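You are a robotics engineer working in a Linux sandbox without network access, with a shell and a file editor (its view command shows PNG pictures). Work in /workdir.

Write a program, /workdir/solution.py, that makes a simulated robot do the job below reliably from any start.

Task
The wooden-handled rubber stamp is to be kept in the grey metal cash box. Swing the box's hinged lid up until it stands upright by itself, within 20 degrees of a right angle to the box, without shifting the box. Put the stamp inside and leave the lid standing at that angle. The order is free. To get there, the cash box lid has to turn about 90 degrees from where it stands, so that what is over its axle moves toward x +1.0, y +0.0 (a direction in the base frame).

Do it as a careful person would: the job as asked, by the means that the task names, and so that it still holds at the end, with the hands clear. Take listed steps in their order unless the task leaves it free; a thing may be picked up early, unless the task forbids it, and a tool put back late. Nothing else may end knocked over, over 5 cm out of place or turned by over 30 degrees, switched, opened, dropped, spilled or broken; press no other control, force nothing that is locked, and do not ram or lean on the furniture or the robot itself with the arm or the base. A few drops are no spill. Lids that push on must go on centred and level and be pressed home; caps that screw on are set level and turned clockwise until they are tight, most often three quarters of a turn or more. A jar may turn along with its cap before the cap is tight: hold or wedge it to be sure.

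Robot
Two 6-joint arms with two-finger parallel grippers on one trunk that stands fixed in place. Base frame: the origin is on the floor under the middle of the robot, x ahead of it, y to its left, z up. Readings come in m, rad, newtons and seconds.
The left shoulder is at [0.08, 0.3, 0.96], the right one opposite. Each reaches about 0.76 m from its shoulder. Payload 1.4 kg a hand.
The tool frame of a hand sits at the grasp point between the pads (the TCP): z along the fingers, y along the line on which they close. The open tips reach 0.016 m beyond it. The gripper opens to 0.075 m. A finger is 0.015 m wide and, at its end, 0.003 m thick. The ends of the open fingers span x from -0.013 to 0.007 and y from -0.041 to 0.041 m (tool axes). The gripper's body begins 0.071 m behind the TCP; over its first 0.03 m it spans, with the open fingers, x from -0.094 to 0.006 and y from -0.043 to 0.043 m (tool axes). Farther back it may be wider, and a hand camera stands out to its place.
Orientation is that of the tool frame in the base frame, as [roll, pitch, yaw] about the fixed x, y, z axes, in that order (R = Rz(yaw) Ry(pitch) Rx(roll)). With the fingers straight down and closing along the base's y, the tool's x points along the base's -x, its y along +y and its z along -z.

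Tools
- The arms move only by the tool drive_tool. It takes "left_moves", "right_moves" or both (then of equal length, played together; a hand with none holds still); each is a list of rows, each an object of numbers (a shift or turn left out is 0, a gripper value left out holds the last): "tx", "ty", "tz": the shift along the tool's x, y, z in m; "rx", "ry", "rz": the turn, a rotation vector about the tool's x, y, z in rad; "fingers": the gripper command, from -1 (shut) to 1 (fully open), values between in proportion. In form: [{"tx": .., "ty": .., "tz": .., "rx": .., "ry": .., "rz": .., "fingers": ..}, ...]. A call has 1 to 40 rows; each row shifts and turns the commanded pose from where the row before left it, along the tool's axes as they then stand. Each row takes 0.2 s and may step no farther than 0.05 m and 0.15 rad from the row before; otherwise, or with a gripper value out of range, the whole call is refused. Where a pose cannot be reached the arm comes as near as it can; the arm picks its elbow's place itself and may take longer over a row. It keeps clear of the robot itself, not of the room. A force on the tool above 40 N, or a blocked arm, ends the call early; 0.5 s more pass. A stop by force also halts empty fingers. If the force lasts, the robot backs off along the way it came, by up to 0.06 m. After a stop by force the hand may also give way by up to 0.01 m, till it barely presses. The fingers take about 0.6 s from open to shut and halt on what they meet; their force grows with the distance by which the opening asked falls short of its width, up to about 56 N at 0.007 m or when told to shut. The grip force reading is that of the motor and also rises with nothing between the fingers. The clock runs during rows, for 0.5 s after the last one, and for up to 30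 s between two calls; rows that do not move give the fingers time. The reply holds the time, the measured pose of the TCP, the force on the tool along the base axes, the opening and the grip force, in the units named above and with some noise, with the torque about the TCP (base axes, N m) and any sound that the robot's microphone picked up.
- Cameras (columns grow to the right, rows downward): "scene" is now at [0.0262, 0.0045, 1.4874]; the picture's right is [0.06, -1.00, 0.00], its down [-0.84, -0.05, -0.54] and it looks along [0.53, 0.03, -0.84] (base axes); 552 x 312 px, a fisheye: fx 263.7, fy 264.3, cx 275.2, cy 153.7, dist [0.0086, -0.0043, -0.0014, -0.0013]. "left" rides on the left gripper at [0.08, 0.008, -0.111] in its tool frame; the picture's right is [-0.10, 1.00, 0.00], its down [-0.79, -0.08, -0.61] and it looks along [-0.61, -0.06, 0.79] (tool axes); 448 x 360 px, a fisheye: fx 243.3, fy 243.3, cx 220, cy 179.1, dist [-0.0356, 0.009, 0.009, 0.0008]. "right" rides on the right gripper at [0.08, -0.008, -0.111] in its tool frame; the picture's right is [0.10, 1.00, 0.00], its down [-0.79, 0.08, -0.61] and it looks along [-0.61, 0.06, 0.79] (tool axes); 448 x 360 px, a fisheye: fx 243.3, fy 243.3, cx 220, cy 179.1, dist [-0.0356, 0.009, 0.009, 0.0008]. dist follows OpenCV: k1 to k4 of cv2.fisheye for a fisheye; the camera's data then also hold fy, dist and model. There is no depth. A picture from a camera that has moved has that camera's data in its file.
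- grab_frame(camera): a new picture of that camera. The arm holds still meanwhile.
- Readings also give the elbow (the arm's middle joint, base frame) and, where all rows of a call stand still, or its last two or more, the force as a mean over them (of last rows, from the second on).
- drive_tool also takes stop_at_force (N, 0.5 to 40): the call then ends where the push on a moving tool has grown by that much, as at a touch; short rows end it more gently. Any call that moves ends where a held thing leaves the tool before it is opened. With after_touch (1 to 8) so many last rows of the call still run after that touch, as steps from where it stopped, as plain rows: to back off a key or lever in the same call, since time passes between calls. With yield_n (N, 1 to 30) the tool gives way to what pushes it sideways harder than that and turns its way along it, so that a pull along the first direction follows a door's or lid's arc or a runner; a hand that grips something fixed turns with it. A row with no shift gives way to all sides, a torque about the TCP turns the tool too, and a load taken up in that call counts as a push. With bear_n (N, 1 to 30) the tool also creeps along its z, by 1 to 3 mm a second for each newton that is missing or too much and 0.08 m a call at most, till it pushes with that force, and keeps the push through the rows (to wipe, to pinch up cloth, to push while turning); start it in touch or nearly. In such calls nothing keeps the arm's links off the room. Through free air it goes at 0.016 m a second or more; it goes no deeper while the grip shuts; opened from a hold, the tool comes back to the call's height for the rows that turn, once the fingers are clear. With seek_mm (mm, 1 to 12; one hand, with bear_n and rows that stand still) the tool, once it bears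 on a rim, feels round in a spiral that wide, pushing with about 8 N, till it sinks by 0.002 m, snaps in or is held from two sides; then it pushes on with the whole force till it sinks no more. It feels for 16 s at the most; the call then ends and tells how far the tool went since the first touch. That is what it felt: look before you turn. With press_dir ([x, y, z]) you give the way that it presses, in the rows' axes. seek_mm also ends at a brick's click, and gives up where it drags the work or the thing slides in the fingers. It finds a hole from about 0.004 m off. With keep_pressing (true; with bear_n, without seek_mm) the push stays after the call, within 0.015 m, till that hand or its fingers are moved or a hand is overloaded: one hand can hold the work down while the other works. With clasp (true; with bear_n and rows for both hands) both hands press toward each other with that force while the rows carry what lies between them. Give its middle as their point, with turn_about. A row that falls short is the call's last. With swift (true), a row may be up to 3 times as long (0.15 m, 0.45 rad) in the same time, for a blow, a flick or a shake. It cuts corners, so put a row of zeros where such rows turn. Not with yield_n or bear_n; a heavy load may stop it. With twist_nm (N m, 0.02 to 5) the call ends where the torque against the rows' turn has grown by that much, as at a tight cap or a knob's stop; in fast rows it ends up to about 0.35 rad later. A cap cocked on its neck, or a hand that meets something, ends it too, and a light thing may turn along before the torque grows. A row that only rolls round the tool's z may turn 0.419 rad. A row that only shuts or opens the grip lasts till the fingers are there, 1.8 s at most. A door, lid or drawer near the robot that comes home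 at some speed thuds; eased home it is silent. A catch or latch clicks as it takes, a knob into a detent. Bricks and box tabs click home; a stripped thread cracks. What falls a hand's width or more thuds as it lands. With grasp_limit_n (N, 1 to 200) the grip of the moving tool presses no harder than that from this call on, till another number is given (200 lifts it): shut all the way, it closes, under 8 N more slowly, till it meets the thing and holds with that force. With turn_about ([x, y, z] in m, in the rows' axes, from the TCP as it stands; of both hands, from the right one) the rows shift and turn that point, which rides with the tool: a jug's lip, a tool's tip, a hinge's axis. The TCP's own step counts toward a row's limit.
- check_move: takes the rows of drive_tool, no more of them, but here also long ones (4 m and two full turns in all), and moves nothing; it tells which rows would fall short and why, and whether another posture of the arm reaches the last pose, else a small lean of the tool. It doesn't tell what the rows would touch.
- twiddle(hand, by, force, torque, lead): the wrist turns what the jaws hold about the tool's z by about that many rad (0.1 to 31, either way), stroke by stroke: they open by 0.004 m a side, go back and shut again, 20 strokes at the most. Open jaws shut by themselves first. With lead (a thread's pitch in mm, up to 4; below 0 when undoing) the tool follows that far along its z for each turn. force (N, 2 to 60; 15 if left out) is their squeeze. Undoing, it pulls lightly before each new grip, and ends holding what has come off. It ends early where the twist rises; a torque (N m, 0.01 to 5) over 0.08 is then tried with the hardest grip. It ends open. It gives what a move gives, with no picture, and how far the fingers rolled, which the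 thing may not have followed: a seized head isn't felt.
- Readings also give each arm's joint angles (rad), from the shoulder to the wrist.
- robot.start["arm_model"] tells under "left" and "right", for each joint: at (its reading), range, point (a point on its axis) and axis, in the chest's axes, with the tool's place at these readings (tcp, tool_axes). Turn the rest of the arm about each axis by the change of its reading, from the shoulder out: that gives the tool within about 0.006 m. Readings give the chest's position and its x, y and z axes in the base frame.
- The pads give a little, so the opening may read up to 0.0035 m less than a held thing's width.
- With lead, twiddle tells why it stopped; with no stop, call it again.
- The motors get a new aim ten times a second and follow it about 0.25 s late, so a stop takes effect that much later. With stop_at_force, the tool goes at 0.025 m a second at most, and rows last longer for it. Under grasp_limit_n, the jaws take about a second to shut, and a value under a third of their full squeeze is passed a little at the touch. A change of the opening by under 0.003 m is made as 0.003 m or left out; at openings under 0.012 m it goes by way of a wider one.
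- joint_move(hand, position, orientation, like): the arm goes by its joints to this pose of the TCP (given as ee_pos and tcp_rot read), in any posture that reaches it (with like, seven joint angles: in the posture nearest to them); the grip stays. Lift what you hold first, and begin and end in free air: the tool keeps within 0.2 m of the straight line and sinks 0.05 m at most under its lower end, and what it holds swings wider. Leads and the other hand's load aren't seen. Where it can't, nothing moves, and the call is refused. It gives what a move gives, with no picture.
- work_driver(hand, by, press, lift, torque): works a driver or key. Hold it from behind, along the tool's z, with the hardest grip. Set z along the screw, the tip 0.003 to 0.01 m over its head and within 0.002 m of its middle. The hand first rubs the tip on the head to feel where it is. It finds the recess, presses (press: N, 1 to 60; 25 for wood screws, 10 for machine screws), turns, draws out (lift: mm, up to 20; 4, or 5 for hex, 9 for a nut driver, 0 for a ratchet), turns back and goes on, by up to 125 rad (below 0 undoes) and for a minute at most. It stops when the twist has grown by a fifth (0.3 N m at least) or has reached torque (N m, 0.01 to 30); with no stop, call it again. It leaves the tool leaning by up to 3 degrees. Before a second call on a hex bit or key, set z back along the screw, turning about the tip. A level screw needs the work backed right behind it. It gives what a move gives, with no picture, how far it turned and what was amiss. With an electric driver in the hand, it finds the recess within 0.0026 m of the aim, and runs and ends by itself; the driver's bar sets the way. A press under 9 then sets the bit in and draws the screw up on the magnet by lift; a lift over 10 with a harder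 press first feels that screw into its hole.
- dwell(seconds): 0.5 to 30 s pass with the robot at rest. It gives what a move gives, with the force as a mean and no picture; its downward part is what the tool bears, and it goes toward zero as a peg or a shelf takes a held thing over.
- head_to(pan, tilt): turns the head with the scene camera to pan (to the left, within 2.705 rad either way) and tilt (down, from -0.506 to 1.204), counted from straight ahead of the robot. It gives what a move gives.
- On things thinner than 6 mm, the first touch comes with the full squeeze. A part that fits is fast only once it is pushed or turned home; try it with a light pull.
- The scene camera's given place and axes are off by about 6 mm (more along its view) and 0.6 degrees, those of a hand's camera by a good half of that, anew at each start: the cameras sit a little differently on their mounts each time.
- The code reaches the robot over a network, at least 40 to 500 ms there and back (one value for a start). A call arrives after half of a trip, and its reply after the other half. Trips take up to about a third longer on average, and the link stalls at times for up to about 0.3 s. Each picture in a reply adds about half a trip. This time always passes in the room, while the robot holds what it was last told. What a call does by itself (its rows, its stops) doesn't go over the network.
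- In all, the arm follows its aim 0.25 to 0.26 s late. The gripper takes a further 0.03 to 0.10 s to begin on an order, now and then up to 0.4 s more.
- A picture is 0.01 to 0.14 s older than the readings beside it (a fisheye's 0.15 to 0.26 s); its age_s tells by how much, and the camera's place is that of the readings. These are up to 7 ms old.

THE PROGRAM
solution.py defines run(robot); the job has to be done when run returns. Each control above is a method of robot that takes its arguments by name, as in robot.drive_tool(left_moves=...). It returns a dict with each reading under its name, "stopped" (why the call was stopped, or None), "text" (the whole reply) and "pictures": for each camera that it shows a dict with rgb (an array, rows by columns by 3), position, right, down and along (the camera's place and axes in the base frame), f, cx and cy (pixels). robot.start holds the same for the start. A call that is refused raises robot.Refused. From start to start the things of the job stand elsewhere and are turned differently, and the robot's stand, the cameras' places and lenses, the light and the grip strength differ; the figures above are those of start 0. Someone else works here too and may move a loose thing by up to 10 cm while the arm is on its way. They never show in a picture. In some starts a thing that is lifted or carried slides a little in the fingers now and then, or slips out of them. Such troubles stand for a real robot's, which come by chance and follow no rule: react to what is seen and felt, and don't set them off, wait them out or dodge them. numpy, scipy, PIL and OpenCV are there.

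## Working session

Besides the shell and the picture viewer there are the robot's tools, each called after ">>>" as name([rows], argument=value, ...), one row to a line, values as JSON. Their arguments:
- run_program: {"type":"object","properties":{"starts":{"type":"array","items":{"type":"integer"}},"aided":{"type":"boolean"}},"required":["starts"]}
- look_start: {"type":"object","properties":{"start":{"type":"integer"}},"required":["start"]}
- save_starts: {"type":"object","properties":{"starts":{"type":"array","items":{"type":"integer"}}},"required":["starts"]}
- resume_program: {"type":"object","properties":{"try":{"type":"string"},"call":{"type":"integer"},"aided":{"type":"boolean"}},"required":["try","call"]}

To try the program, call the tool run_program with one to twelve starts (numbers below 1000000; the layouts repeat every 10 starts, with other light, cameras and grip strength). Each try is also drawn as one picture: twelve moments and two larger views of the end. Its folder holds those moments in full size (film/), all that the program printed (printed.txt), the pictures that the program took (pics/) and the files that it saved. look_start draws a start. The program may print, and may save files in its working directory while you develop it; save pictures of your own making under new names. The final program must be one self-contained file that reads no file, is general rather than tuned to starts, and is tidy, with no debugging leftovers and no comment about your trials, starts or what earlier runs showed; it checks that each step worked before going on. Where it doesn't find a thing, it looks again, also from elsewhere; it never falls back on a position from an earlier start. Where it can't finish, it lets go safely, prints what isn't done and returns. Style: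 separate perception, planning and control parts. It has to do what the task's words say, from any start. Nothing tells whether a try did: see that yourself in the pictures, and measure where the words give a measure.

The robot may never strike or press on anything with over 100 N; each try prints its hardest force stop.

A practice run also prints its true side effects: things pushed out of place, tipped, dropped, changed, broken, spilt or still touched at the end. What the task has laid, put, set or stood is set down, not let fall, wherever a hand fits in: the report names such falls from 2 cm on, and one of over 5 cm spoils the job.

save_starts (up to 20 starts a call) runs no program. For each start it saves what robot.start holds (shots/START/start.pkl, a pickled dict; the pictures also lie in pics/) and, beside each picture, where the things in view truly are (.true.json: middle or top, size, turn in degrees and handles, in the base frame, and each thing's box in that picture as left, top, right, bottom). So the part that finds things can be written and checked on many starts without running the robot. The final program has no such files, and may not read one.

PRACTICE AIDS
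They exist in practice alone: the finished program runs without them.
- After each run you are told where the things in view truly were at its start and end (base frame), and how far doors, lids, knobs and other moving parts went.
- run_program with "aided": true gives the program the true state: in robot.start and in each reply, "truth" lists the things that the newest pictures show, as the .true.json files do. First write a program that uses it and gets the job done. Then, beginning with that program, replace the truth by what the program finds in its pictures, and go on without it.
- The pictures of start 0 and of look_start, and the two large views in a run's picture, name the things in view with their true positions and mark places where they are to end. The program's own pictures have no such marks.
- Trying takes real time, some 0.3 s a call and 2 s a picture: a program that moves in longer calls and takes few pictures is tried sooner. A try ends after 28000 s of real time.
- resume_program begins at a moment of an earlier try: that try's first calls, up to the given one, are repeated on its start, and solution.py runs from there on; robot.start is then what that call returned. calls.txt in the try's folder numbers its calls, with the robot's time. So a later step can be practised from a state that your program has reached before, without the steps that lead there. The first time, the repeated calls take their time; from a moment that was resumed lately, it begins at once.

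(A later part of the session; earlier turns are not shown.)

>>> run_program(starts=[50,51,52,53,54,55,56,57,58,59,60,61], aided=true)

```text
start 50: the program ran to its end; ended at 152 s after 69 calls; force stops 0; side effects: none; picture: runs/015_start50/film.png
truly, at the start (base frame, m): cash box lid middle [0.598, 0.1, 0.836], turned to -0.0 degrees (shut 0.0, open 105.0); rubber stamp middle [0.695, -0.129, 0.799], turned -28.0 degrees; cash box middle [0.6, 0.1, 0.786], turned -90.0 degrees; job card middle [0.795, 0.45, 0.76], turned -90.0 degrees
truly, at the end (base frame, m): cash box lid middle [0.731, 0.1, 0.894], turned to 105.0 degrees (shut 0.0, open 105.0); rubber stamp middle [0.591, 0.096, 0.804], turned -20.0 degrees; cash box middle [0.601, 0.1, 0.786], turned -90.0 degrees; coin middle [0.581, 0.15, 0.765], turned -90.0 degrees; coin middle [0.611, 0.115, 0.765], turned -50.0 degrees; coin middle [0.576, 0.069, 0.765], turned -10.0 degrees
truly, parts that move: cash box lid turns from 0 (shut) to 105 (open) degrees: -0 at the start, -0 to 105 on the way, 105 at the end; tweezers leg turns from 0 (shut) to 5 (open) degrees: -0 at the start, -0 to -0 on the way, -0 at the end; holder clamp knob turns from 0 (shut) to 5400 (open) degrees: 0 at the start, 0 to 0 on the way, 0 at the end
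Done: the stamp is in the box and the lid stands at 105 degrees.

start 51: the program ran to its end; ended at 151 s after 67 calls; force stops 0; side effects: none; picture: runs/015_start51/film.png
truly, at the start (base frame, m): cash box lid middle [0.598, 0.15, 0.836], turned to -0.0 degrees (shut 0.0, open 105.0); rubber stamp middle [0.65, -0.163, 0.799], turned -25.0 degrees; cash box middle [0.6, 0.15, 0.786], turned -90.0 degrees
truly, at the end (base frame, m): cash box lid middle [0.731, 0.15, 0.894], turned to 105.0 degrees (shut 0.0, open 105.0); rubber stamp middle [0.577, 0.094, 0.804], turned 0.0 degrees; cash box middle [0.601, 0.15, 0.786], turned -90.0 degrees; coin middle [0.581, 0.2, 0.765], turned -90.0 degrees; coin middle [0.577, 0.12, 0.765], turned -10.0 degrees; coin middle [0.611, 0.165, 0.765], turned -50.0 degrees; coin middle [0.618, 0.09, 0.765], turned 31.0 degrees
truly, parts that move: cash box lid turns from 0 (shut) to 105 (open) degrees: -0 at the start, -0 to 105 on the way, 105 at the end; tweezers leg turns from 0 (shut) to 5 (open) degrees: -0 at the start, -0 to -0 on the way, -0 at the end; holder jaw slides from 0 (shut) to 45 (open) mm: 0 at the start, 0 to 0 on the way, 0 at the end
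Done: the stamp is in the box and the lid stands at 105 degrees.

start 52: the program ran to its end; ended at 165 s after 65 calls; force stops 0; side effects: none; picture: runs/015_start52/film.png
truly, at the start (base frame, m): cash box lid middle [0.498, 0.15, 0.836], turned to -0.0 degrees (shut 0.0, open 105.0); rubber stamp middle [0.549, -0.115, 0.799], turned -176.0 degrees; cash box middle [0.5, 0.15, 0.786], turned -90.0 degrees; phone main board middle [0.74, 0.26, 0.761], turned -78.0 degrees; job card middle [0.695, 0.5, 0.76], turned -90.0 degrees; screen cleaning sponge middle [0.8, 0.39, 0.77]
truly, at the end (base frame, m): cash box lid middle [0.63, 0.15, 0.894], turned to 105.0 degrees (shut 0.0, open 105.0); rubber stamp middle [0.499, 0.107, 0.804], turned -140.0 degrees; cash box middle [0.5, 0.15, 0.786], turned -90.0 degrees; coin middle [0.48, 0.2, 0.765], turned -90.0 degrees; coin middle [0.51, 0.165, 0.765], turned -50.0 degrees; coin middle [0.479, 0.124, 0.765], turned -10.0 degrees; coin middle [0.515, 0.09, 0.765], turned 30.0 degrees
truly, parts that move: cash box lid turns from 0 (shut) to 105 (open) degrees: -0 at the start, -0 to 105 on the way, 105 at the end; tweezers leg turns from 0 (shut) to 5 (open) degrees: -0 at the start, -0 to -0 on the way, -0 at the end; holder clamp knob turns from 0 (shut) to 5400 (open) degrees: 0 at the start, 0 to 0 on the way, 0 at the end
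Done: the stamp is in the box and the lid stands at 105 degrees.

start 53: the program ran to its end; ended at 147 s after 67 calls; force stops 0; side effects: none; picture: runs/015_start53/film.png
truly, at the start (base frame, m): cash box lid middle [0.598, 0.15, 0.836], turned to -0.0 degrees (shut 0.0, open 105.0); rubber stamp middle [0.711, -0.085, 0.799], turned 19.0 degrees; cash box middle [0.6, 0.15, 0.786], turned -90.0 degrees
truly, at the end (base frame, m): cash box lid middle [0.73, 0.15, 0.894], turned to 105.0 degrees (shut 0.0, open 105.0); rubber stamp middle [0.593, 0.101, 0.804], turned 30.0 degrees; cash box middle [0.6, 0.15, 0.786], turned -90.0 degrees; coin middle [0.58, 0.2, 0.765], turned -90.0 degrees; coin middle [0.576, 0.12, 0.765], turned -10.0 degrees; coin middle [0.61, 0.165, 0.765], turned -50.0 degrees; coin middle [0.615, 0.09, 0.765], turned 30.0 degrees
truly, parts that move: cash box lid turns from 0 (shut) to 105 (open) degrees: -0 at the start, -0 to 105 on the way, 105 at the end; tweezers leg turns from 0 (shut) to 5 (open) degrees: -0 at the start, -0 to -0 on the way, -0 at the end; holder clamp knob turns from 0 (shut) to 5400 (open) degrees: 0 at the start, 0 to 0 on the way, 0 at the end
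Done: the stamp is in the box and the lid stands at 105 degrees.

start 54: the program ran to its end; ended at 148 s after 68 calls; force stops 0; side effects: none; picture: runs/015_start54/film.png
truly, at the start (base frame, m): cash box lid middle [0.598, 0.1, 0.836], turned to -0.0 degrees (shut 0.0, open 105.0); rubber stamp middle [0.657, -0.175, 0.799], turned 105.0 degrees; cash box middle [0.6, 0.1, 0.786], turned -90.0 degrees; job card middle [0.795, 0.45, 0.76], turned -90.0 degrees
truly, at the end (base frame, m): cash box lid middle [0.73, 0.1, 0.894], turned to 105.0 degrees (shut 0.0, open 105.0); rubber stamp middle [0.568, 0.118, 0.803], turned 118.0 degrees; cash box middle [0.6, 0.1, 0.786], turned -90.0 degrees; coin middle [0.58, 0.15, 0.765], turned -90.0 degrees; coin middle [0.61, 0.115, 0.765], turned -50.0 degrees; coin middle [0.575, 0.07, 0.765], turned -10.0 degrees
truly, parts that move: cash box lid turns from 0 (shut) to 105 (open) degrees: -0 at the start, -0 to 105 on the way, 105 at the end; tweezers leg turns from 0 (shut) to 5 (open) degrees: -0 at the start, -0 to -0 on the way, -0 at the end
Done: the stamp is in the box and the lid stands at 105 degrees.

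start 55: the program ran to its end; ended at 200 s after 77 calls; force stops 0; side effects: none; picture: runs/015_start55/film.png
truly, at the start (base frame, m): cash box lid middle [0.598, 0.15, 0.836], turned to -0.0 degrees (shut 0.0, open 105.0); rubber stamp middle [0.664, -0.042, 0.799], turned 86.0 degrees; cash box middle [0.6, 0.15, 0.786], turned -90.0 degrees
truly, at the end (base frame, m): cash box lid middle [0.73, 0.15, 0.894], turned to 105.0 degrees (shut 0.0, open 105.0); rubber stamp middle [0.561, 0.161, 0.803], turned 103.0 degrees; cash box middle [0.6, 0.15, 0.786], turned -90.0 degrees; coin middle [0.58, 0.2, 0.765], turned -90.0 degrees; coin middle [0.575, 0.12, 0.765], turned -10.0 degrees; coin middle [0.61, 0.165, 0.765], turned -50.0 degrees
truly, parts that move: cash box lid turns from 0 (shut) to 105 (open) degrees: -0 at the start, -0 to 105 on the way, 105 at the end; tweezers leg turns from 0 (shut) to 5 (open) degrees: -0 at the start, -0 to -0 on the way, -0 at the end
Setback: neither hand can take the stamp into the box.
Setback: neither hand can take the stamp into the box.
Setback: neither hand can take the stamp into the box.
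Done: the stamp is in the box and the lid stands at 105 degrees.

start 56: the program ran to its end; ended at 152 s after 67 calls; force stops 0; side effects: none; picture: runs/015_start56/film.png
truly, at the start (base frame, m): cash box lid middle [0.548, 0.05, 0.836], turned to -0.0 degrees (shut 0.0, open 105.0); rubber stamp middle [0.71, -0.196, 0.799], turned -79.0 degrees; cash box middle [0.55, 0.05, 0.786], turned -90.0 degrees; job card middle [0.745, 0.4, 0.76], turned -90.0 degrees; phone main board middle [0.79, 0.16, 0.761], turned -78.0 degrees
truly, at the end (base frame, m): cash box lid middle [0.68, 0.05, 0.894], turned to 105.0 degrees (shut 0.0, open 105.0); rubber stamp middle [0.538, 0.046, 0.803], turned -53.0 degrees; cash box middle [0.55, 0.05, 0.786], turned -90.0 degrees; coin middle [0.53, 0.1, 0.765], turned -90.0 degrees; coin middle [0.56, 0.065, 0.765], turned -50.0 degrees; coin middle [0.525, 0.02, 0.765], turned -10.0 degrees
truly, parts that move: cash box lid turns from 0 (shut) to 105 (open) degrees: -0 at the start, -0 to 105 on the way, 105 at the end; tweezers leg turns from 0 (shut) to 5 (open) degrees: -0 at the start, -0 to -0 on the way, -0 at the end; holder jaw slides from 0 (shut) to 45 (open) mm: 0 at the start, 0 to 0 on the way, 0 at the end; holder clamp knob turns from 0 (shut) to 5400 (open) degrees: 0 at the start, 0 to 0 on the way, 0 at the end
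Done: the stamp is in the box and the lid stands at 105 degrees.

start 57: the program ran to its end; ended at 142 s after 67 calls; force stops 0; side effects: none; picture: runs/015_start57/film.png
truly, at the start (base frame, m): cash box lid middle [0.598, 0.1, 0.836], turned to -0.0 degrees (shut 0.0, open 105.0); rubber stamp middle [0.682, -0.16, 0.799], turned 177.0 degrees; cash box middle [0.6, 0.1, 0.786], turned -90.0 degrees; job card middle [0.795, 0.45, 0.76], turned -90.0 degrees
truly, at the end (base frame, m): cash box lid middle [0.73, 0.1, 0.894], turned to 105.0 degrees (shut 0.0, open 105.0); rubber stamp middle [0.599, 0.06, 0.805], turned -148.0 degrees; cash box middle [0.6, 0.1, 0.786], turned -90.0 degrees; coin middle [0.58, 0.15, 0.765], turned -90.0 degrees; coin middle [0.575, 0.07, 0.765], turned -10.0 degrees; coin middle [0.61, 0.115, 0.765], turned -50.0 degrees
truly, parts that move: cash box lid turns from 0 (shut) to 105 (open) degrees: -0 at the start, -0 to 105 on the way, 105 at the end; tweezers leg turns from 0 (shut) to 5 (open) degrees: -0 at the start, -0 to -0 on the way, -0 at the end
Done: the stamp is in the box and the lid stands at 105 degrees.

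start 58: the program ran to its end; ended at 151 s after 67 calls; force stops 0; side effects: none; picture: runs/015_start58/film.png
truly, at the start (base frame, m): cash box lid middle [0.548, 0.05, 0.836], turned to -0.0 degrees (shut 0.0, open 105.0); rubber stamp middle [0.601, -0.148, 0.799], turned 138.0 degrees; cash box middle [0.55, 0.05, 0.786], turned -90.0 degrees; job card middle [0.745, 0.4, 0.76], turned -90.0 degrees; phone main board middle [0.79, 0.16, 0.761], turned -78.0 degrees
truly, at the end (base frame, m): cash box lid middle [0.68, 0.05, 0.894], turned to 105.0 degrees (shut 0.0, open 105.0); rubber stamp middle [0.536, 0.049, 0.803], turned 146.0 degrees; cash box middle [0.55, 0.05, 0.786], turned -90.0 degrees; coin middle [0.53, 0.1, 0.765], turned -90.0 degrees; coin middle [0.56, 0.065, 0.765], turned -50.0 degrees; coin middle [0.525, 0.02, 0.765], turned -10.0 degrees
truly, parts that move: cash box lid turns from 0 (shut) to 105 (open) degrees: -0 at the start, -0 to 105 on the way, 105 at the end; tweezers leg turns from 0 (shut) to 5 (open) degrees: -0 at the start, -0 to -0 on the way, -0 at the end
Done: the stamp is in the box and the lid stands at 105 degrees.

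start 59: the program ran to its end; ended at 180 s after 71 calls; force stops 0; side effects: none; picture: runs/015_start59/film.png
truly, at the start (base frame, m): cash box lid middle [0.548, 0.1, 0.836], turned to -0.0 degrees (shut 0.0, open 105.0); rubber stamp middle [0.679, -0.085, 0.799], turned -78.0 degrees; cash box middle [0.55, 0.1, 0.786], turned -90.0 degrees; job card middle [0.745, 0.45, 0.76], turned -90.0 degrees; phone main board middle [0.79, 0.21, 0.761], turned -78.0 degrees
truly, at the end (base frame, m): cash box lid middle [0.68, 0.1, 0.894], turned to 105.0 degrees (shut 0.0, open 105.0); rubber stamp middle [0.518, 0.115, 0.803], turned -69.0 degrees; cash box middle [0.55, 0.1, 0.786], turned -90.0 degrees; coin middle [0.532, 0.151, 0.765], turned -90.0 degrees; coin middle [0.56, 0.115, 0.765], turned -50.0 degrees; coin middle [0.525, 0.07, 0.765], turned -10.0 degrees; coin middle [0.565, 0.04, 0.765], turned 30.0 degrees
truly, parts that move: cash box lid turns from 0 (shut) to 105 (open) degrees: -0 at the start, -0 to 105 on the way, 105 at the end; tweezers leg turns from 0 (shut) to 5 (open) degrees: -0 at the start, -0 to -0 on the way, -0 at the end
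Done: the stamp is in the box and the lid stands at 105 degrees.

start 60: the program ran to its end; ended at 154 s after 68 calls; force stops 0; side effects: none; picture: runs/015_start60/film.png
truly, at the start (base frame, m): cash box lid middle [0.598, 0.1, 0.836], turned to -0.0 degrees (shut 0.0, open 105.0); rubber stamp middle [0.695, -0.129, 0.799], turned -28.0 degrees; cash box middle [0.6, 0.1, 0.786], turned -90.0 degrees; job card middle [0.795, 0.45, 0.76], turned -90.0 degrees
truly, at the end (base frame, m): cash box lid middle [0.73, 0.1, 0.894], turned to 105.0 degrees (shut 0.0, open 105.0); rubber stamp middle [0.587, 0.099, 0.803], turned -29.0 degrees; cash box middle [0.6, 0.1, 0.786], turned -90.0 degrees; coin middle [0.58, 0.15, 0.765], turned -90.0 degrees; coin middle [0.611, 0.116, 0.765], turned -51.0 degrees; coin middle [0.575, 0.07, 0.765], turned -10.0 degrees
truly, parts that move: cash box lid turns from 0 (shut) to 105 (open) degrees: -0 at the start, -0 to 105 on the way, 105 at the end; tweezers leg turns from 0 (shut) to 5 (open) degrees: -0 at the start, -0 to -0 on the way, -0 at the end; holder clamp knob turns from 0 (shut) to 5400 (open) degrees: 0 at the start, 0 to 0 on the way, 0 at the end
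Done: the stamp is in the box and the lid stands at 105 degrees.

start 61: the program ran to its end; ended at 159 s after 68 calls; force stops 0; side effects: none; picture: runs/015_start61/film.png
truly, at the start (base frame, m): cash box lid middle [0.598, 0.15, 0.836], turned to -0.0 degrees (shut 0.0, open 105.0); rubber stamp middle [0.65, -0.163, 0.799], turned -25.0 degrees; cash box middle [0.6, 0.15, 0.786], turned -90.0 degrees
truly, at the end (base frame, m): cash box lid middle [0.73, 0.15, 0.894], turned to 105.0 degrees (shut 0.0, open 105.0); rubber stamp middle [0.576, 0.094, 0.804], turned 0.0 degrees; cash box middle [0.6, 0.15, 0.786], turned -90.0 degrees; coin middle [0.58, 0.2, 0.765], turned -90.0 degrees; coin middle [0.576, 0.12, 0.765], turned -10.0 degrees; coin middle [0.61, 0.165, 0.765], turned -50.0 degrees
truly, parts that move: cash box lid turns from 0 (shut) to 105 (open) degrees: -0 at the start, -0 to 105 on the way, 105 at the end; tweezers leg turns from 0 (shut) to 5 (open) degrees: -0 at the start, -0 to -0 on the way, -0 at the end; holder jaw slides from 0 (shut) to 45 (open) mm: 0 at the start, 0 to 0 on the way, 0 at the end
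Done: the stamp is in the box and the lid stands at 105 degrees.
```

```bash
cd /workdir && python dev/digest.py 015 aid
```

```text
50 sup 0.9167 fails 1 mount [0.89 0.86] gap [-1.9  1.5] slid 0.84 0.04 miss 3 low 7 [-2.3  7.3  5.3  3.8] [0.805, 5.0] grips 1
51 sup 0.9084 fails 1 mount [0.83 0.88] gap [-1.7 -0.7] slid 0.87 0.04 miss 3 low 6 [-1.5  6.5  3.1  2.3] [0.805, 3.0] grips 1
52 sup 0.8969 fails 1 mount [0.91 0.89] gap [-0.8 -0.2] slid 0.86 0.07 miss 3 low 6 [0.7 7.5 3.7 3.9] [0.805, 3.0] grips 1
53 sup 0.8201 fails 1 mount [0.86 0.92] gap [-1.  -0.4] slid 0.92 0.03 miss 3 low 6 [-2.2  4.9  2.2  1.4] [0.805, 1.0] grips 1
54 sup 0.9461 fails 1 mount [0.84 0.89] gap [-1.8 -0.8] slid 0.91 0.03 miss 3 low 6 [-1.9  3.2  1.   1.3] [0.803, 1.0] grips 1
55 sup 0.9453 fails 1 mount [0.83 0.91] gap [-1.8  0. ] slid 0.9 0.04 miss 3 low 6 [-4.5  2.7  1.2  0.8] [0.803, 1.0] grips 1 TROUBLE neither hand can take the stamp into the box TROUBLE neither hand can take the stamp into the box TROUBLE neither hand can take the stamp into the box
56 sup 0.9124 fails 1 mount [0.88 0.92] gap [-0.7  0.3] slid 0.72 0.17 miss 3 low 6 [-2.7  2.9  1.3  0.8] [0.804, 3.0] grips 1 SLID [-1.5081  0.7578  4.9314] [ 0.0633 -0.0134  0.9979]
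57 sup 0.9037 fails 1 mount [0.85 0.89] gap [-1.4 -0.3] slid 0.89 0.03 miss 3 low 6 [-0.5  4.7  2.8  1.8] [0.805, 2.0] grips 1
58 sup 0.9126 fails 1 mount [0.9  0.89] gap [-1.  -0.3] slid 0.94 0.02 miss 3 low 6 [-2.6  4.9  1.2  1.5] [0.804, 2.0] grips 1
59 sup 0.9536 fails 1 mount [0.88 0.91] gap [-0.7 -0.1] slid 0.79 0.02 miss 4 low 6 [-2.8  5.1  2.   2.8] [0.804, 3.0] grips 2
60 sup 0.9097 fails 1 mount [0.89 0.89] gap [-1.1  0.3] slid 0.83 0.06 miss 3 low 6 [-0.1  6.6  1.1  1.3] [0.805, 3.0] grips 1
61 sup 0.8788 fails 1 mount [0.84 0.87] gap [-2.  -1.1] slid 0.88 0.05 miss 3 low 6 [-0.8  5.7  2.5  2.1] [0.805, 2.0] grips 1
```

```bash
cd /workdir && cat runs/015_start55/notes.txt | head -80 && cat runs/015_start55/printed.txt && ls runs/015_start55 runs/015_start55/pics
```

```text
fit supports [0.442]
fit supports [0.567]
fit supports [0.4107]
fit supports [1.]
fit supports [1.]
fit supports [1.]
box [0.6086 0.1384 0.7604] -0.5172 0.0
search [0.8674] [21.6272]
stamp [ 0.655  -0.0524  0.7763] [ 0.0096  0.9999 -0.0046] coins []
route 0.03 (0, 0, 0) (0, 0, 0) 21
   . l 18.3 [0.4598 0.1422 0.9219] lag [-0.9 -0.6  4.8] F [ 3.3 -1.7 -1.6] op 0.0749 -0.0 [0.6   0.15  0.786] -90.0 [ 0.664 -0.042  0.799] 86.0 0
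fit supports [0.8258 0.8258]
mount support 0.8258 [ 0.5433 -1.1166  0.5088 -0.0108  0.437   0.7675]
fit supports [1.]
box parts [1. 1.]
locate [  5.9082 -10.9711   4.7267] [-0.8551  0.6427  3.6636]
   . l 23.5 [0.4875 0.1181 0.8383] lag [ 1.9  0.3 -1. ] F [-2.2  0.5  2.2] op 0.0749 -0.0 [0.6   0.15  0.786] -90.0 [ 0.664 -0.042  0.799] 86.0 0
fit supports [0.9794]
box parts [0.9672 1.    ]
locate [  5.6492 -12.6365   3.3153] [-0.2376  0.3211  3.7739]
   . l 26.1 [0.5082 0.1174 0.8468] lag [ 1.3  1.2 -4.4] F [-2.7  0.9  1.8] op 0.0749 -0.0 [0.6   0.15  0.786] -90.0 [ 0.664 -0.042  0.799] 86.0 0
fit supports [0.9794]
box parts [0.9672 1.    ]
locate [  5.8193 -12.7303   2.6947] [-0.4754  0.1358  3.7723]
   . l 28.8 [0.5156 0.1186 0.8481] lag [ 1.6  1.3 -3.2] F [-2.6  1.9  1. ] op 0.0749 -0.0 [0.6   0.15  0.786] -90.0 [ 0.664 -0.042  0.799] 86.0 0
   . l 29.9 [0.5147 0.1197 0.8455] lag [3.4 0.2 5.4] F [-0.4  1.  -2.6] op 0.0749 -0.0 [0.6   0.15  0.786] -90.0 [ 0.664 -0.042  0.799] 86.0 0
tip [ -2.9308 -19.3325  44.0893] -3.2801 173.2146
   . l 31.1 [0.5172 0.1182 0.8508] lag [ 3.3 -0.   6.1] F [-0.6 -0.2 -3. ] op 0.0749 -0.0 [0.6   0.15  0.786] -90.0 [ 0.664 -0.042  0.799] 86.0 0
tip [ -0.5049 -20.7759  49.3751] -1.5538 170.5676
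   . l 32.2 [0.5178 0.1182 0.8558] lag [ 2.7 -0.2  7.1] F [ 1.  -1.2 -3.4] op 0.0749 -0.0 [0.6   0.15  0.786] -90.0 [ 0.664 -0.042  0.799] 86.0 0
tip [  0.0008 -20.6894  54.3604] 0.1215 169.9996
   . l 33.3 [0.5174 0.1183 0.8564] lag [ 4.4 -0.7 12.5] F [ 0.3 -0.3 -4.2] op 0.0749 -0.0 [0.6   0.15  0.786] -90.0 [ 0.664 -0.042  0.799] 86.0 0
tip [ -0.9481 -20.2915  54.8795] 0.2948 170.9503
   . l 34.5 [0.5175 0.1184 0.8569] lag [ 6.6 -1.5 18.1] F [-1.3  0.3 -5.4] op 0.0749 0.0 [0.6   0.15  0.786] -90.0 [ 0.664 -0.042  0.799] 86.0 0
tip [ -1.7857 -19.7813  55.2607] 0.4205 171.7903
   . l 35.6 [0.5184 0.1177 0.8572] lag [ 8.8 -2.  23.8] F [-1.7  0.3 -6.1] op 0.0749 0.1 [0.6   0.15  0.786] -90.0 [ 0.664 -0.042  0.799] 86.0 0
tip [ -1.5328 -19.9963  55.4995] 0.5009 171.5393
   . l 36.8 [0.5192 0.1174 0.8587] lag [10.8 -2.8 28.4] F [-1.5 -0.2 -5.7] op 0.0749 0.5 [0.6   0.15  0.786] -90.0 [ 0.664 -0.042  0.799] 86.0 0
tip [ -1.3768 -19.849   56.9531] 0.9872 171.4022
   . l 37.9 [0.5198 0.1172 0.8601] lag [12.9 -3.7 33.2] F [-3.5 -0.2 -6.5] op 0.0749 1.0 [0.6   0.15  0.786] -90.0 [ 0.664 -0.042  0.799] 86.0 0
tip [ -1.3259 -19.7047  58.3233] 1.4455 171.3804
   . l 39.0 [0.5225 0.1165 0.8677] lag [12.9 -4.3 31.7] F [-3.3  0.  -4.5] op 0.0749 3.9 [0.6   0.15  0.786] -90.0 [ 0.664 -0.042  0.799] 86.0 0
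tip [  1.5472 -20.4249  65.9344] 4.0525 168.875
   . l 40.6 [0.5269 0.1164 0.8921] lag [10.  -4.8 28.1] F [-2.6  0.4 -4.5] op 0.0749 12.4 [0.6   0.15  0.786] -90.0 [ 0.664 -0.042  0.799] 86.0 0
tip [  6.581  -20.8629  90.373 ] 12.5481 167.418
fit supports [0.3562 0.3699]
box parts [0.2885 0.5714]
   . l 44.3 [0.5321 0.1132 0.9167] lag [ 7.2 -1.9 24. ] F [-2.1  0.1 -2.8] op 0.0749 20.9 [0.6   0.15  0.786] -90.0 [ 0.664 -0.042  0.799] 86.0 0
tip [ 13.128  -24.6973 115.0988] 21.28 168.3505
   . l 45.9 [0.5387 0.1154 0.9362] lag [ 7.  -0.6 23.8] F [-1.8  0.  -4.3] op 0.0749 27.2 [0.6   0.15  0.786] -90.0 [ 0.664 -0.042  0.799] 86.0 0
tip [ 20.6401 -22.2534 134.737 ] 28.3936 169.7848
   . l 47.4 [0.5498 0.1153 0.9562] lag [ 6.3  0.6 21.3] F [-1.  -0.3 -5.2] op 0.0749 35.0 [0.6   0.15  0.786] -90.0 [ 0.664 -0.042  0.799] 86.0 0
tip [ 32.5967 -22.1701 154.8807] 36.2859 170.4599
   . l 49.0 [0.5676 0.1163 0.9784] lag [ 5.5  0.5 10.9] F [-3.3  0.4 -1.2] op 0.0749 45.0 [0.6   0.15  0.786] -90.0 [ 0.664 -0.042  0.799] 86.0 0
tip [ 52.1037 -21.4571 177.4053] 46.3079 170.6705
   . l 50.5 [0.587  0.1169 0.9958] lag [4.7 0.5 1.9] F [-2.4 -0.3  1.9] op 0.0749 54.1 [0.6   0.15  0.786] -90.0 [ 0.664 -0.042  0.799] 86.0 0
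tip [ 73.0231 -21.2853 195.159 ] 55.5108 171.2611
   . l 52.0 [0.6083 0.1174 1.009 ] lag [ 3.2  0.6 -6.1] F [-5.4  1.9  2.2] op 0.0749 63.1 [0.6   0.15  0.786] -90.0 [ 0.664 -0.042  0.799] 86.0 0
tip [ 96.0781 -21.4545 208.8565] 64.4822 171.5954
   . l 53.7 [0.6292 0.1173 1.0061] lag [ 3.   1.5 -1.2] F [-4.5  1.8  2.3] op 0.0749 66.2 [0.6   0.15  0.786] -90.0 [ 0.664 -0.042  0.799] 86.0 0
tip [117.4128 -21.9932 206.1044] 70.9281 160.9384
   . l 55.2 [0.6491 0.118  1.0066] lag [ 3.3  2.  -2.3] F [-5.7  1.4  0.6] op 0.0749 68.0 [0.6   0.15  0.786] -90.0 [ 0.664 -0.042  0.799] 86.0 0
tip [137.5415 -21.4491 206.6909] 77.9989 156.1027
   . l 56.8 [0.669  0.1185 1.0068] lag [ 2.8  2.2 -5.7] F [-4.4  0.9  0.3] op 0.0749 75.4 [0.6   0.15  0.786] -90.0 [ 0.664 -0.042  0.799] 86.0 0
tip [157.4822 -21.445  206.936 ] 85.3208 153.4474
   . l 58.3 [0.6878 0.1199 1.0008] lag [ 2.6  1.4 -5.3] F [-8.8  2.2  1.6] op 0.0749 105.0 [0.6   0.15  0.787] -90.0 [ 0.664 -0.042  0.799] 86.0 0
tip [176.4463 -20.2235 201.0144] 92.5107 147.1557
   . l 59.7 [0.6996 0.1184 0.9983] lag [ 2.   2.1 -5.9] F [-2.7  0.9  0.6] op 0.0749 105.0 [0.6   0.15  0.786] -90.0 [ 0.664 -0.042  0.799] 86.0 0
tip [188.2529 -21.6956 198.5173] 97.1985 145.6654
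   . l 61.8 [0.601  0.1194 0.9907] lag [-1.4 -0.1  7.6] F [ 2.3  0.2 -0.8] op 0.0749 105.0 [0.6   0.15  0.786] -90.0 [ 0.664 -0.042  0.799] 86.0 0
route 0.03 (0, 0, 0) (0, 0, 0) 32
   . l 69.3 [0.3019 0.3204 0.9798] lag [-1.9 -0.5  0.6] F [ 1.1 -0.8  0. ] op 0.0749 105.0 [0.6   0.15  0.786] -90.0 [ 0.664 -0.042  0.799] 86.0 0
fit supports [0.808]
fit supports [0.3527]
fit supports [0.7991]
box [0.61   0.1404 0.7608] -0.2542 105.0
search [0.8681] [21.7281]
stamp [ 0.6547 -0.0522  0.7772] [ 0.0137  0.9998 -0.0114] coins [ 0.0088  0.0144  0.0122 -0.0612 -0.0218  0.0504 -0.0281 -0.0302]
costs [inf inf]
TROUBLE neither hand can take the stamp into the box
Setback: neither hand can take the stamp into the box.
Setback: neither hand can take the stamp into the box.
Setback: neither hand can take the stamp into the box.
Done: the stamp is in the box and the lid stands at 105 degrees.
runs/015_start55:
calls.txt
film
film.png
kept.pkl
notes.txt
pics
printed.txt
solution.py

runs/015_start55/pics:
000_left.json
000_left.png
000_right.json
000_right.png
000_scene.json
000_scene.png
001_left.json
001_left.png
002_right.json
002_right.png
005_scene.json
005_scene.png
008_left.json
008_left.png
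011_left.json
011_left.png
013_left.json
013_left.png
028_left.json
028_left.png
048_scene.json
048_scene.png
052_scene.json
052_scene.png
056_scene.json
056_scene.png
060_scene.json
060_scene.png
063_right.json
063_right.png
066_right.json
066_right.png
069_right.json
069_right.png
071_right.json
071_right.png
074_right.json
074_right.png
076_right.json
076_right.png
078_right.json
078_right.png
081_right.json
081_right.png
083_right.json
083_right.png
095_scene.json
095_scene.png
```

```bash
cd /workdir && cat src/k_job.py
```

```text
# =============================================================================
# Control: the steps of the job
# =============================================================================

def reach_under_lip(hand, plan):
    """Brings the finger to the front wall below the lip, checking its place on the way."""
    hand.move([plan.before_wall(0.04, 0.06), plan.before_wall(0.028, 0.036)], 0.02)
    for _ in range(5):
        if not hand.locate(hand.look()):
            raise Trouble("the box is not where it was")
        x, y, z = plan.tip_place(hand.pose)
        if x > -BOX_X - 0.015 and abs(y - plan.lane) < 0.005 and 0.036 < z < 0.05:
            hand.move_on(plan.before_wall(0.001, 0.048), plan.tip, 0.004)
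            return
        hand.move_on(plan.before_wall(0.01, 0.042), plan.tip)
    raise Trouble("the finger does not get below the lip")


def swing_lid(hand, plan, deeper):
    """Lifts the lid step by step until it is past its balance."""
    lid_came = False
    for _ in range(45):
        hand.move_on(plan.next_step(hand.pose, deeper), plan.tip)
        angle = plan.tip_angle(hand.pose)
        note("tip", 1e3 * (plan.tip_place(hand.pose) + BOX_X * X), np.degrees(angle), 1e3 * np.linalg.norm((plan.tip_place(hand.pose) - HINGE)[::2]))  #DEV
        if angle > plan.END_ANGLE - 0.02:
            return
        if hand.aim.gap(hand.read)[0] > 0.06:
            break
        if angle > np.radians(12) and not lid_came:
            lid_came = hand.fit_box(hand.look(), near=True) is None
            if not lid_came:
                raise Trouble("the finger slid off the lip")
    raise Trouble("the lid does not give")


def open_lid(hand, plan, deeper):
    """Swings the lid up; `deeper` sets the finger that much nearer to the wall."""
    site = hand.site
    hand.locate_from(plan.lookouts())
    try:
        reach_under_lip(hand, plan)
        swing_lid(hand, plan, deeper)
        site.lid = LID_STOP
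    finally:
        hand.move([hand.pose.shifted(site.box.R @ (-0.1 if site.lid else -0.04, 0, 0))], 0.02)


def seek_stamp(hand):
    """The stamp's pose as found with a hand's camera, which can see past the lid, or None."""
    plan = StampPlan(hand.arm, hand.site, hand.mount)
    hand.locate_from(plan.lookouts())
    for pose in hand.arm.within_reach(plan.search_poses()):
        hand.travel(pose)
        stamp = WoodFinder(hand.look(), hand.camera, hand.site).search_from_afar()
        if stamp is not None:
            return stamp
    return None


class Transfer:
    """Takes the stamp from where it rests and sets it down in the box, with one hand.

    `held` is the stamp's pose in the tool frame. `origin` and `spot` are each a tool pose with
    an opening: where the stamp was taken, and where it is to be let go.
    """

    def __init__(self, hand):
        self.hand, self.site = hand, hand.site
        self.grip = self.held = self.origin = self.spot = None

    @property
    def plan(self):
        return StampPlan(self.hand.arm, self.site, self.hand.mount)

    @property
    def holding(self):
        return self.held is not None and self.hand.opening > 0.008

    def run(self):
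        self.hand.locate_from(self.plan.lookouts())
        opening = self.approach()
        try:
            self.close_in(opening)
            self.grasp(opening)
            self.carry()
            self.set_down(self.spot_in_box)
        finally:
            self.leave()

    def finder(self):
        return WoodFinder(self.hand.look(), self.hand.camera, self.site)

    def accept(self, stamp):
        """Takes over the resting stamp's pose; its floor tells how high the hand truly is."""
        if stamp is None:
            raise Trouble("the stamp is not where it was")
        rise = np.clip(-self.site.height_of(stamp), -0.01, 0.01)
        self.hand.arm.drift = self.hand.arm.drift + rise * Z
        self.site.stamp = stamp.shifted(rise * Z)
        note("accept", self.site.stamp.p, rise)  #DEV

    def approach(self):
        """Goes to stand off from the stamp, following it if it is moved. Gives the opening."""
        for _ in range(5):
            expected = self.site.stamp
            _, self.grip, opening = self.plan.grip()
            if self.grip is None:
                raise Trouble("the hand cannot get at the stamp")
            note("grip", self.grip.hold, self.grip.tilt, self.grip.pad, opening)  #DEV
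            self.hand.travel(self.grip.standoff(expected))
            self.accept(self.finder().search())
            if stamp_distance(expected.inv(self.site.stamp(STAMP_BODY))).max() < 0.014:
                return opening
        raise Trouble("the stamp does not stay in one place")

    def close_in(self, opening):
        """Brings the open fingers round the stamp, looking after every step."""
        hand, grip = self.hand, self.grip
        hand.set_fingers(opening)
        for back in (0.035, 0.015, 0, 0, 0, 0):
            hand.move_on(grip.tool(self.site.stamp, back), grip.pad)
            self.accept(self.finder().track(self.site.stamp))
            miss = np.abs(hand.pose.inv(self.site.stamp(grip.hold)) - grip.pad)
            note("miss", back, 1e3 * (hand.pose.inv(self.site.stamp(grip.hold)) - grip.pad))  #DEV
            if np.all(miss < (0.004, 0.003, 0.004)):
                return
        if np.any(miss > 0.007):
            raise Trouble("the fingers do not get round the stamp")

    def grasp(self, opening):
        """Shuts the fingers, which centres the stamp between them."""
        self.origin = self.hand.pose, opening
        held = self.hand.pose.inv @ self.site.stamp
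        self.held, self.site.stamp = held.shifted(-held(self.grip.hold) * Y), None
        self.hand.set_fingers(0.0)
        self.watch_hold()

    def feel_hold(self):
        if not self.holding:
            self.site.stamp_fell = True
            raise Trouble("the fingers are empty")

    def watch_hold(self):
        """Sees how the stamp sits in the fingers. Gives the picture, with the stamp ruled out."""
        self.feel_hold()
        finder, tool = self.finder(), self.hand.pose
        slid = finder.slid(tool @ self.held, self.grip.hold, tool.R[:, 1])
        if slid is not None:
            self.held, self.spot = tool.inv @ slid, None
            note("SLID", 1e3 * self.held(self.grip.hold), (self.hand.pose @ self.held).R[2])  #DEV
        finder.view.hide((self.hand.mount.inv @ self.held)(STAMP_BODY[::2]))
        return finder.view

    def spot_in_box(self):
        if self.spot is None:
            tool = self.hand.pose
            cost, *spot = self.plan.set_down(tool, tool @ self.held, self.grip.width)
            if not np.isfinite(cost):
                raise Trouble("the stamp does not go into the box as it is held")
            self.spot = spot
            note("spot", cost, self.site.box.inv((spot[0] @ self.held).p), spot[1])  #DEV
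        return self.spot

    def lift(self):
        self.hand.move([self.plan.over_rim(self.hand.pose, self.held)], 0.012)
        self.watch_hold()

    def carry(self):
        """Lifts the stamp and lines it up over a free spot in the box."""
        hand = self.hand
        self.lift()
        hand.travel(self.plan.over_rim(self.spot_in_box()[0], self.held), self.held)
        if not hand.locate(self.watch_hold()):
            hand.move_on(hand.pose.shifted(-0.04 * hand.pose.R[:, 2]), self.held.p)
            if not hand.locate(self.watch_hold()):
                raise Trouble("the box is not where it was")
        for _ in range(5):
            above = self.plan.over_rim(self.spot_in_box()[0], self.held)
            if np.linalg.norm((above(self.held.p) - hand.pose(self.held.p))[:2]) < 0.012:
                return
            hand.move_on(above, self.held.p)
        raise Trouble("the stamp does not get over its spot")

    def set_down(self, place):
        """Lowers the stamp at the place that a function gives until it rests, and lets go."""
        hand, pressed = self.hand, 0.0
        for _ in range(20):
            tool, opening = place()
            stamp = hand.pose @ self.held
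            height = self.site.height_of(stamp)
            note("lower", height, pressed, 1e3 * (stamp.p - tool(self.held.p)))  #DEV
            if pressed > 0.005 + height:
                hand.set_fingers(opening)
                self.site.stamp, self.site.stamp_fell, self.held = stamp, False, None
                return
            if hand.read.p[2] - hand.aim.p[2] > 0.035:
                break
            step = np.clip(height - 0.004, 0.005, 0.025)
            goal = stamp_bottom(stamp) - step
            hand.move_on(at_height(tool, self.held, goal), self.held.p)
            self.feel_hold()
            short = stamp_bottom(hand.pose @ self.held) - goal
            pressed = pressed + short if height < 0.02 and short > 0.001 else 0.0
            if height > BOX_RIM:
                self.watch_hold()
        raise Trouble("the stamp does not get down to the floor")

    def leave(self):
        """Takes the hand away; a stamp that is still held is first put back where it was."""
        hand = self.hand
        try:
            if self.holding:
                self.lift()
                hand.travel(self.plan.over_rim(self.origin[0], self.held), self.held)
                self.set_down(lambda: self.origin)
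        finally:
            if self.holding:
                here = hand.pose, self.origin[1]
                self.set_down(lambda: here)
            if self.held is not None:
                hand.set_fingers(self.origin[1])
            hand.back_off()


class Job:
    """Looks at the site, does the next thing that is lacking, and looks again."""

    ROUNDS, SAME_SETBACKS = 10, 4

    def __init__(self, robot):
        self.robot, self.site = robot, Site()
        self.head = Head(robot, self.site)
        self.hands = [Hand(robot, side, self.site) for side in ("left", "right")]
        self.lid_tries = 0

    def take_stock(self):
        for hand in self.hands:
            hand.park()
        self.head.survey()
        for hand in self.hands:
            if self.site.lid_stands and self.site.stamp is None:
                try:
                    self.site.stamp = seek_stamp(hand)
                except Trouble as trouble:
                    print(f"Setback: {trouble}.")
                hand.park()

    def open_lid(self):
        box = self.site.box
        for hand in sorted(self.hands, key=lambda hand: np.linalg.norm(box.p - hand.arm.base)):
            plan = LidPlan(hand.arm, box)
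            if plan.feasible:
                self.lid_tries += 1
                return open_lid(hand, plan, 0.0007 * min(self.lid_tries - 1, 3))
        raise Trouble("the lid is out of reach")

    def store_stamp(self):
        if self.site.stamp is None:
            raise Trouble("the stamp is not to be seen")
        transfers = [Transfer(hand) for hand in self.hands]
        costs = [transfer.plan.grip()[0] for transfer in transfers]
        note("costs", costs)  #DEV
        if not np.isfinite(min(costs)):
            raise Trouble("neither hand can take the stamp into the box")
        transfers[np.argmin(costs)].run()

    def lacking(self):
        """What is not done, each with the step that does it."""
        site = self.site
        steps = [(site.lid_stands, "the lid does not stand open", self.open_lid),
                 (site.stamp_stored, "the stamp is not in the box", self.store_stamp),
                 (not site.stamp_fell, "the stamp fell and was not set down", self.store_stamp)]
        return [(what, step) for done, what, step in steps if not done]

    def run(self):
        setbacks = collections.Counter()
        for rounds_left in reversed(range(self.ROUNDS)):
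            try:
                self.take_stock()
                if not self.lacking() or not rounds_left or self.SAME_SETBACKS in setbacks.values():
                    break
                _, step = self.lacking()[0]
                step()
            except (Trouble, self.robot.Refused) as trouble:
                print(f"Setback: {trouble}.")
                setbacks[str(trouble)] += 1
                note("TROUBLE", trouble)  #DEV
        if self.lacking():
            print(f"Not done: {'; '.join(what for what, _ in self.lacking())}.")
        else:
            angle = np.degrees(self.site.lid)
            print(f"Done: the stamp is in the box and the lid stands at {angle:.0f} degrees.")


def run(robot):
    Job(robot).run()
```

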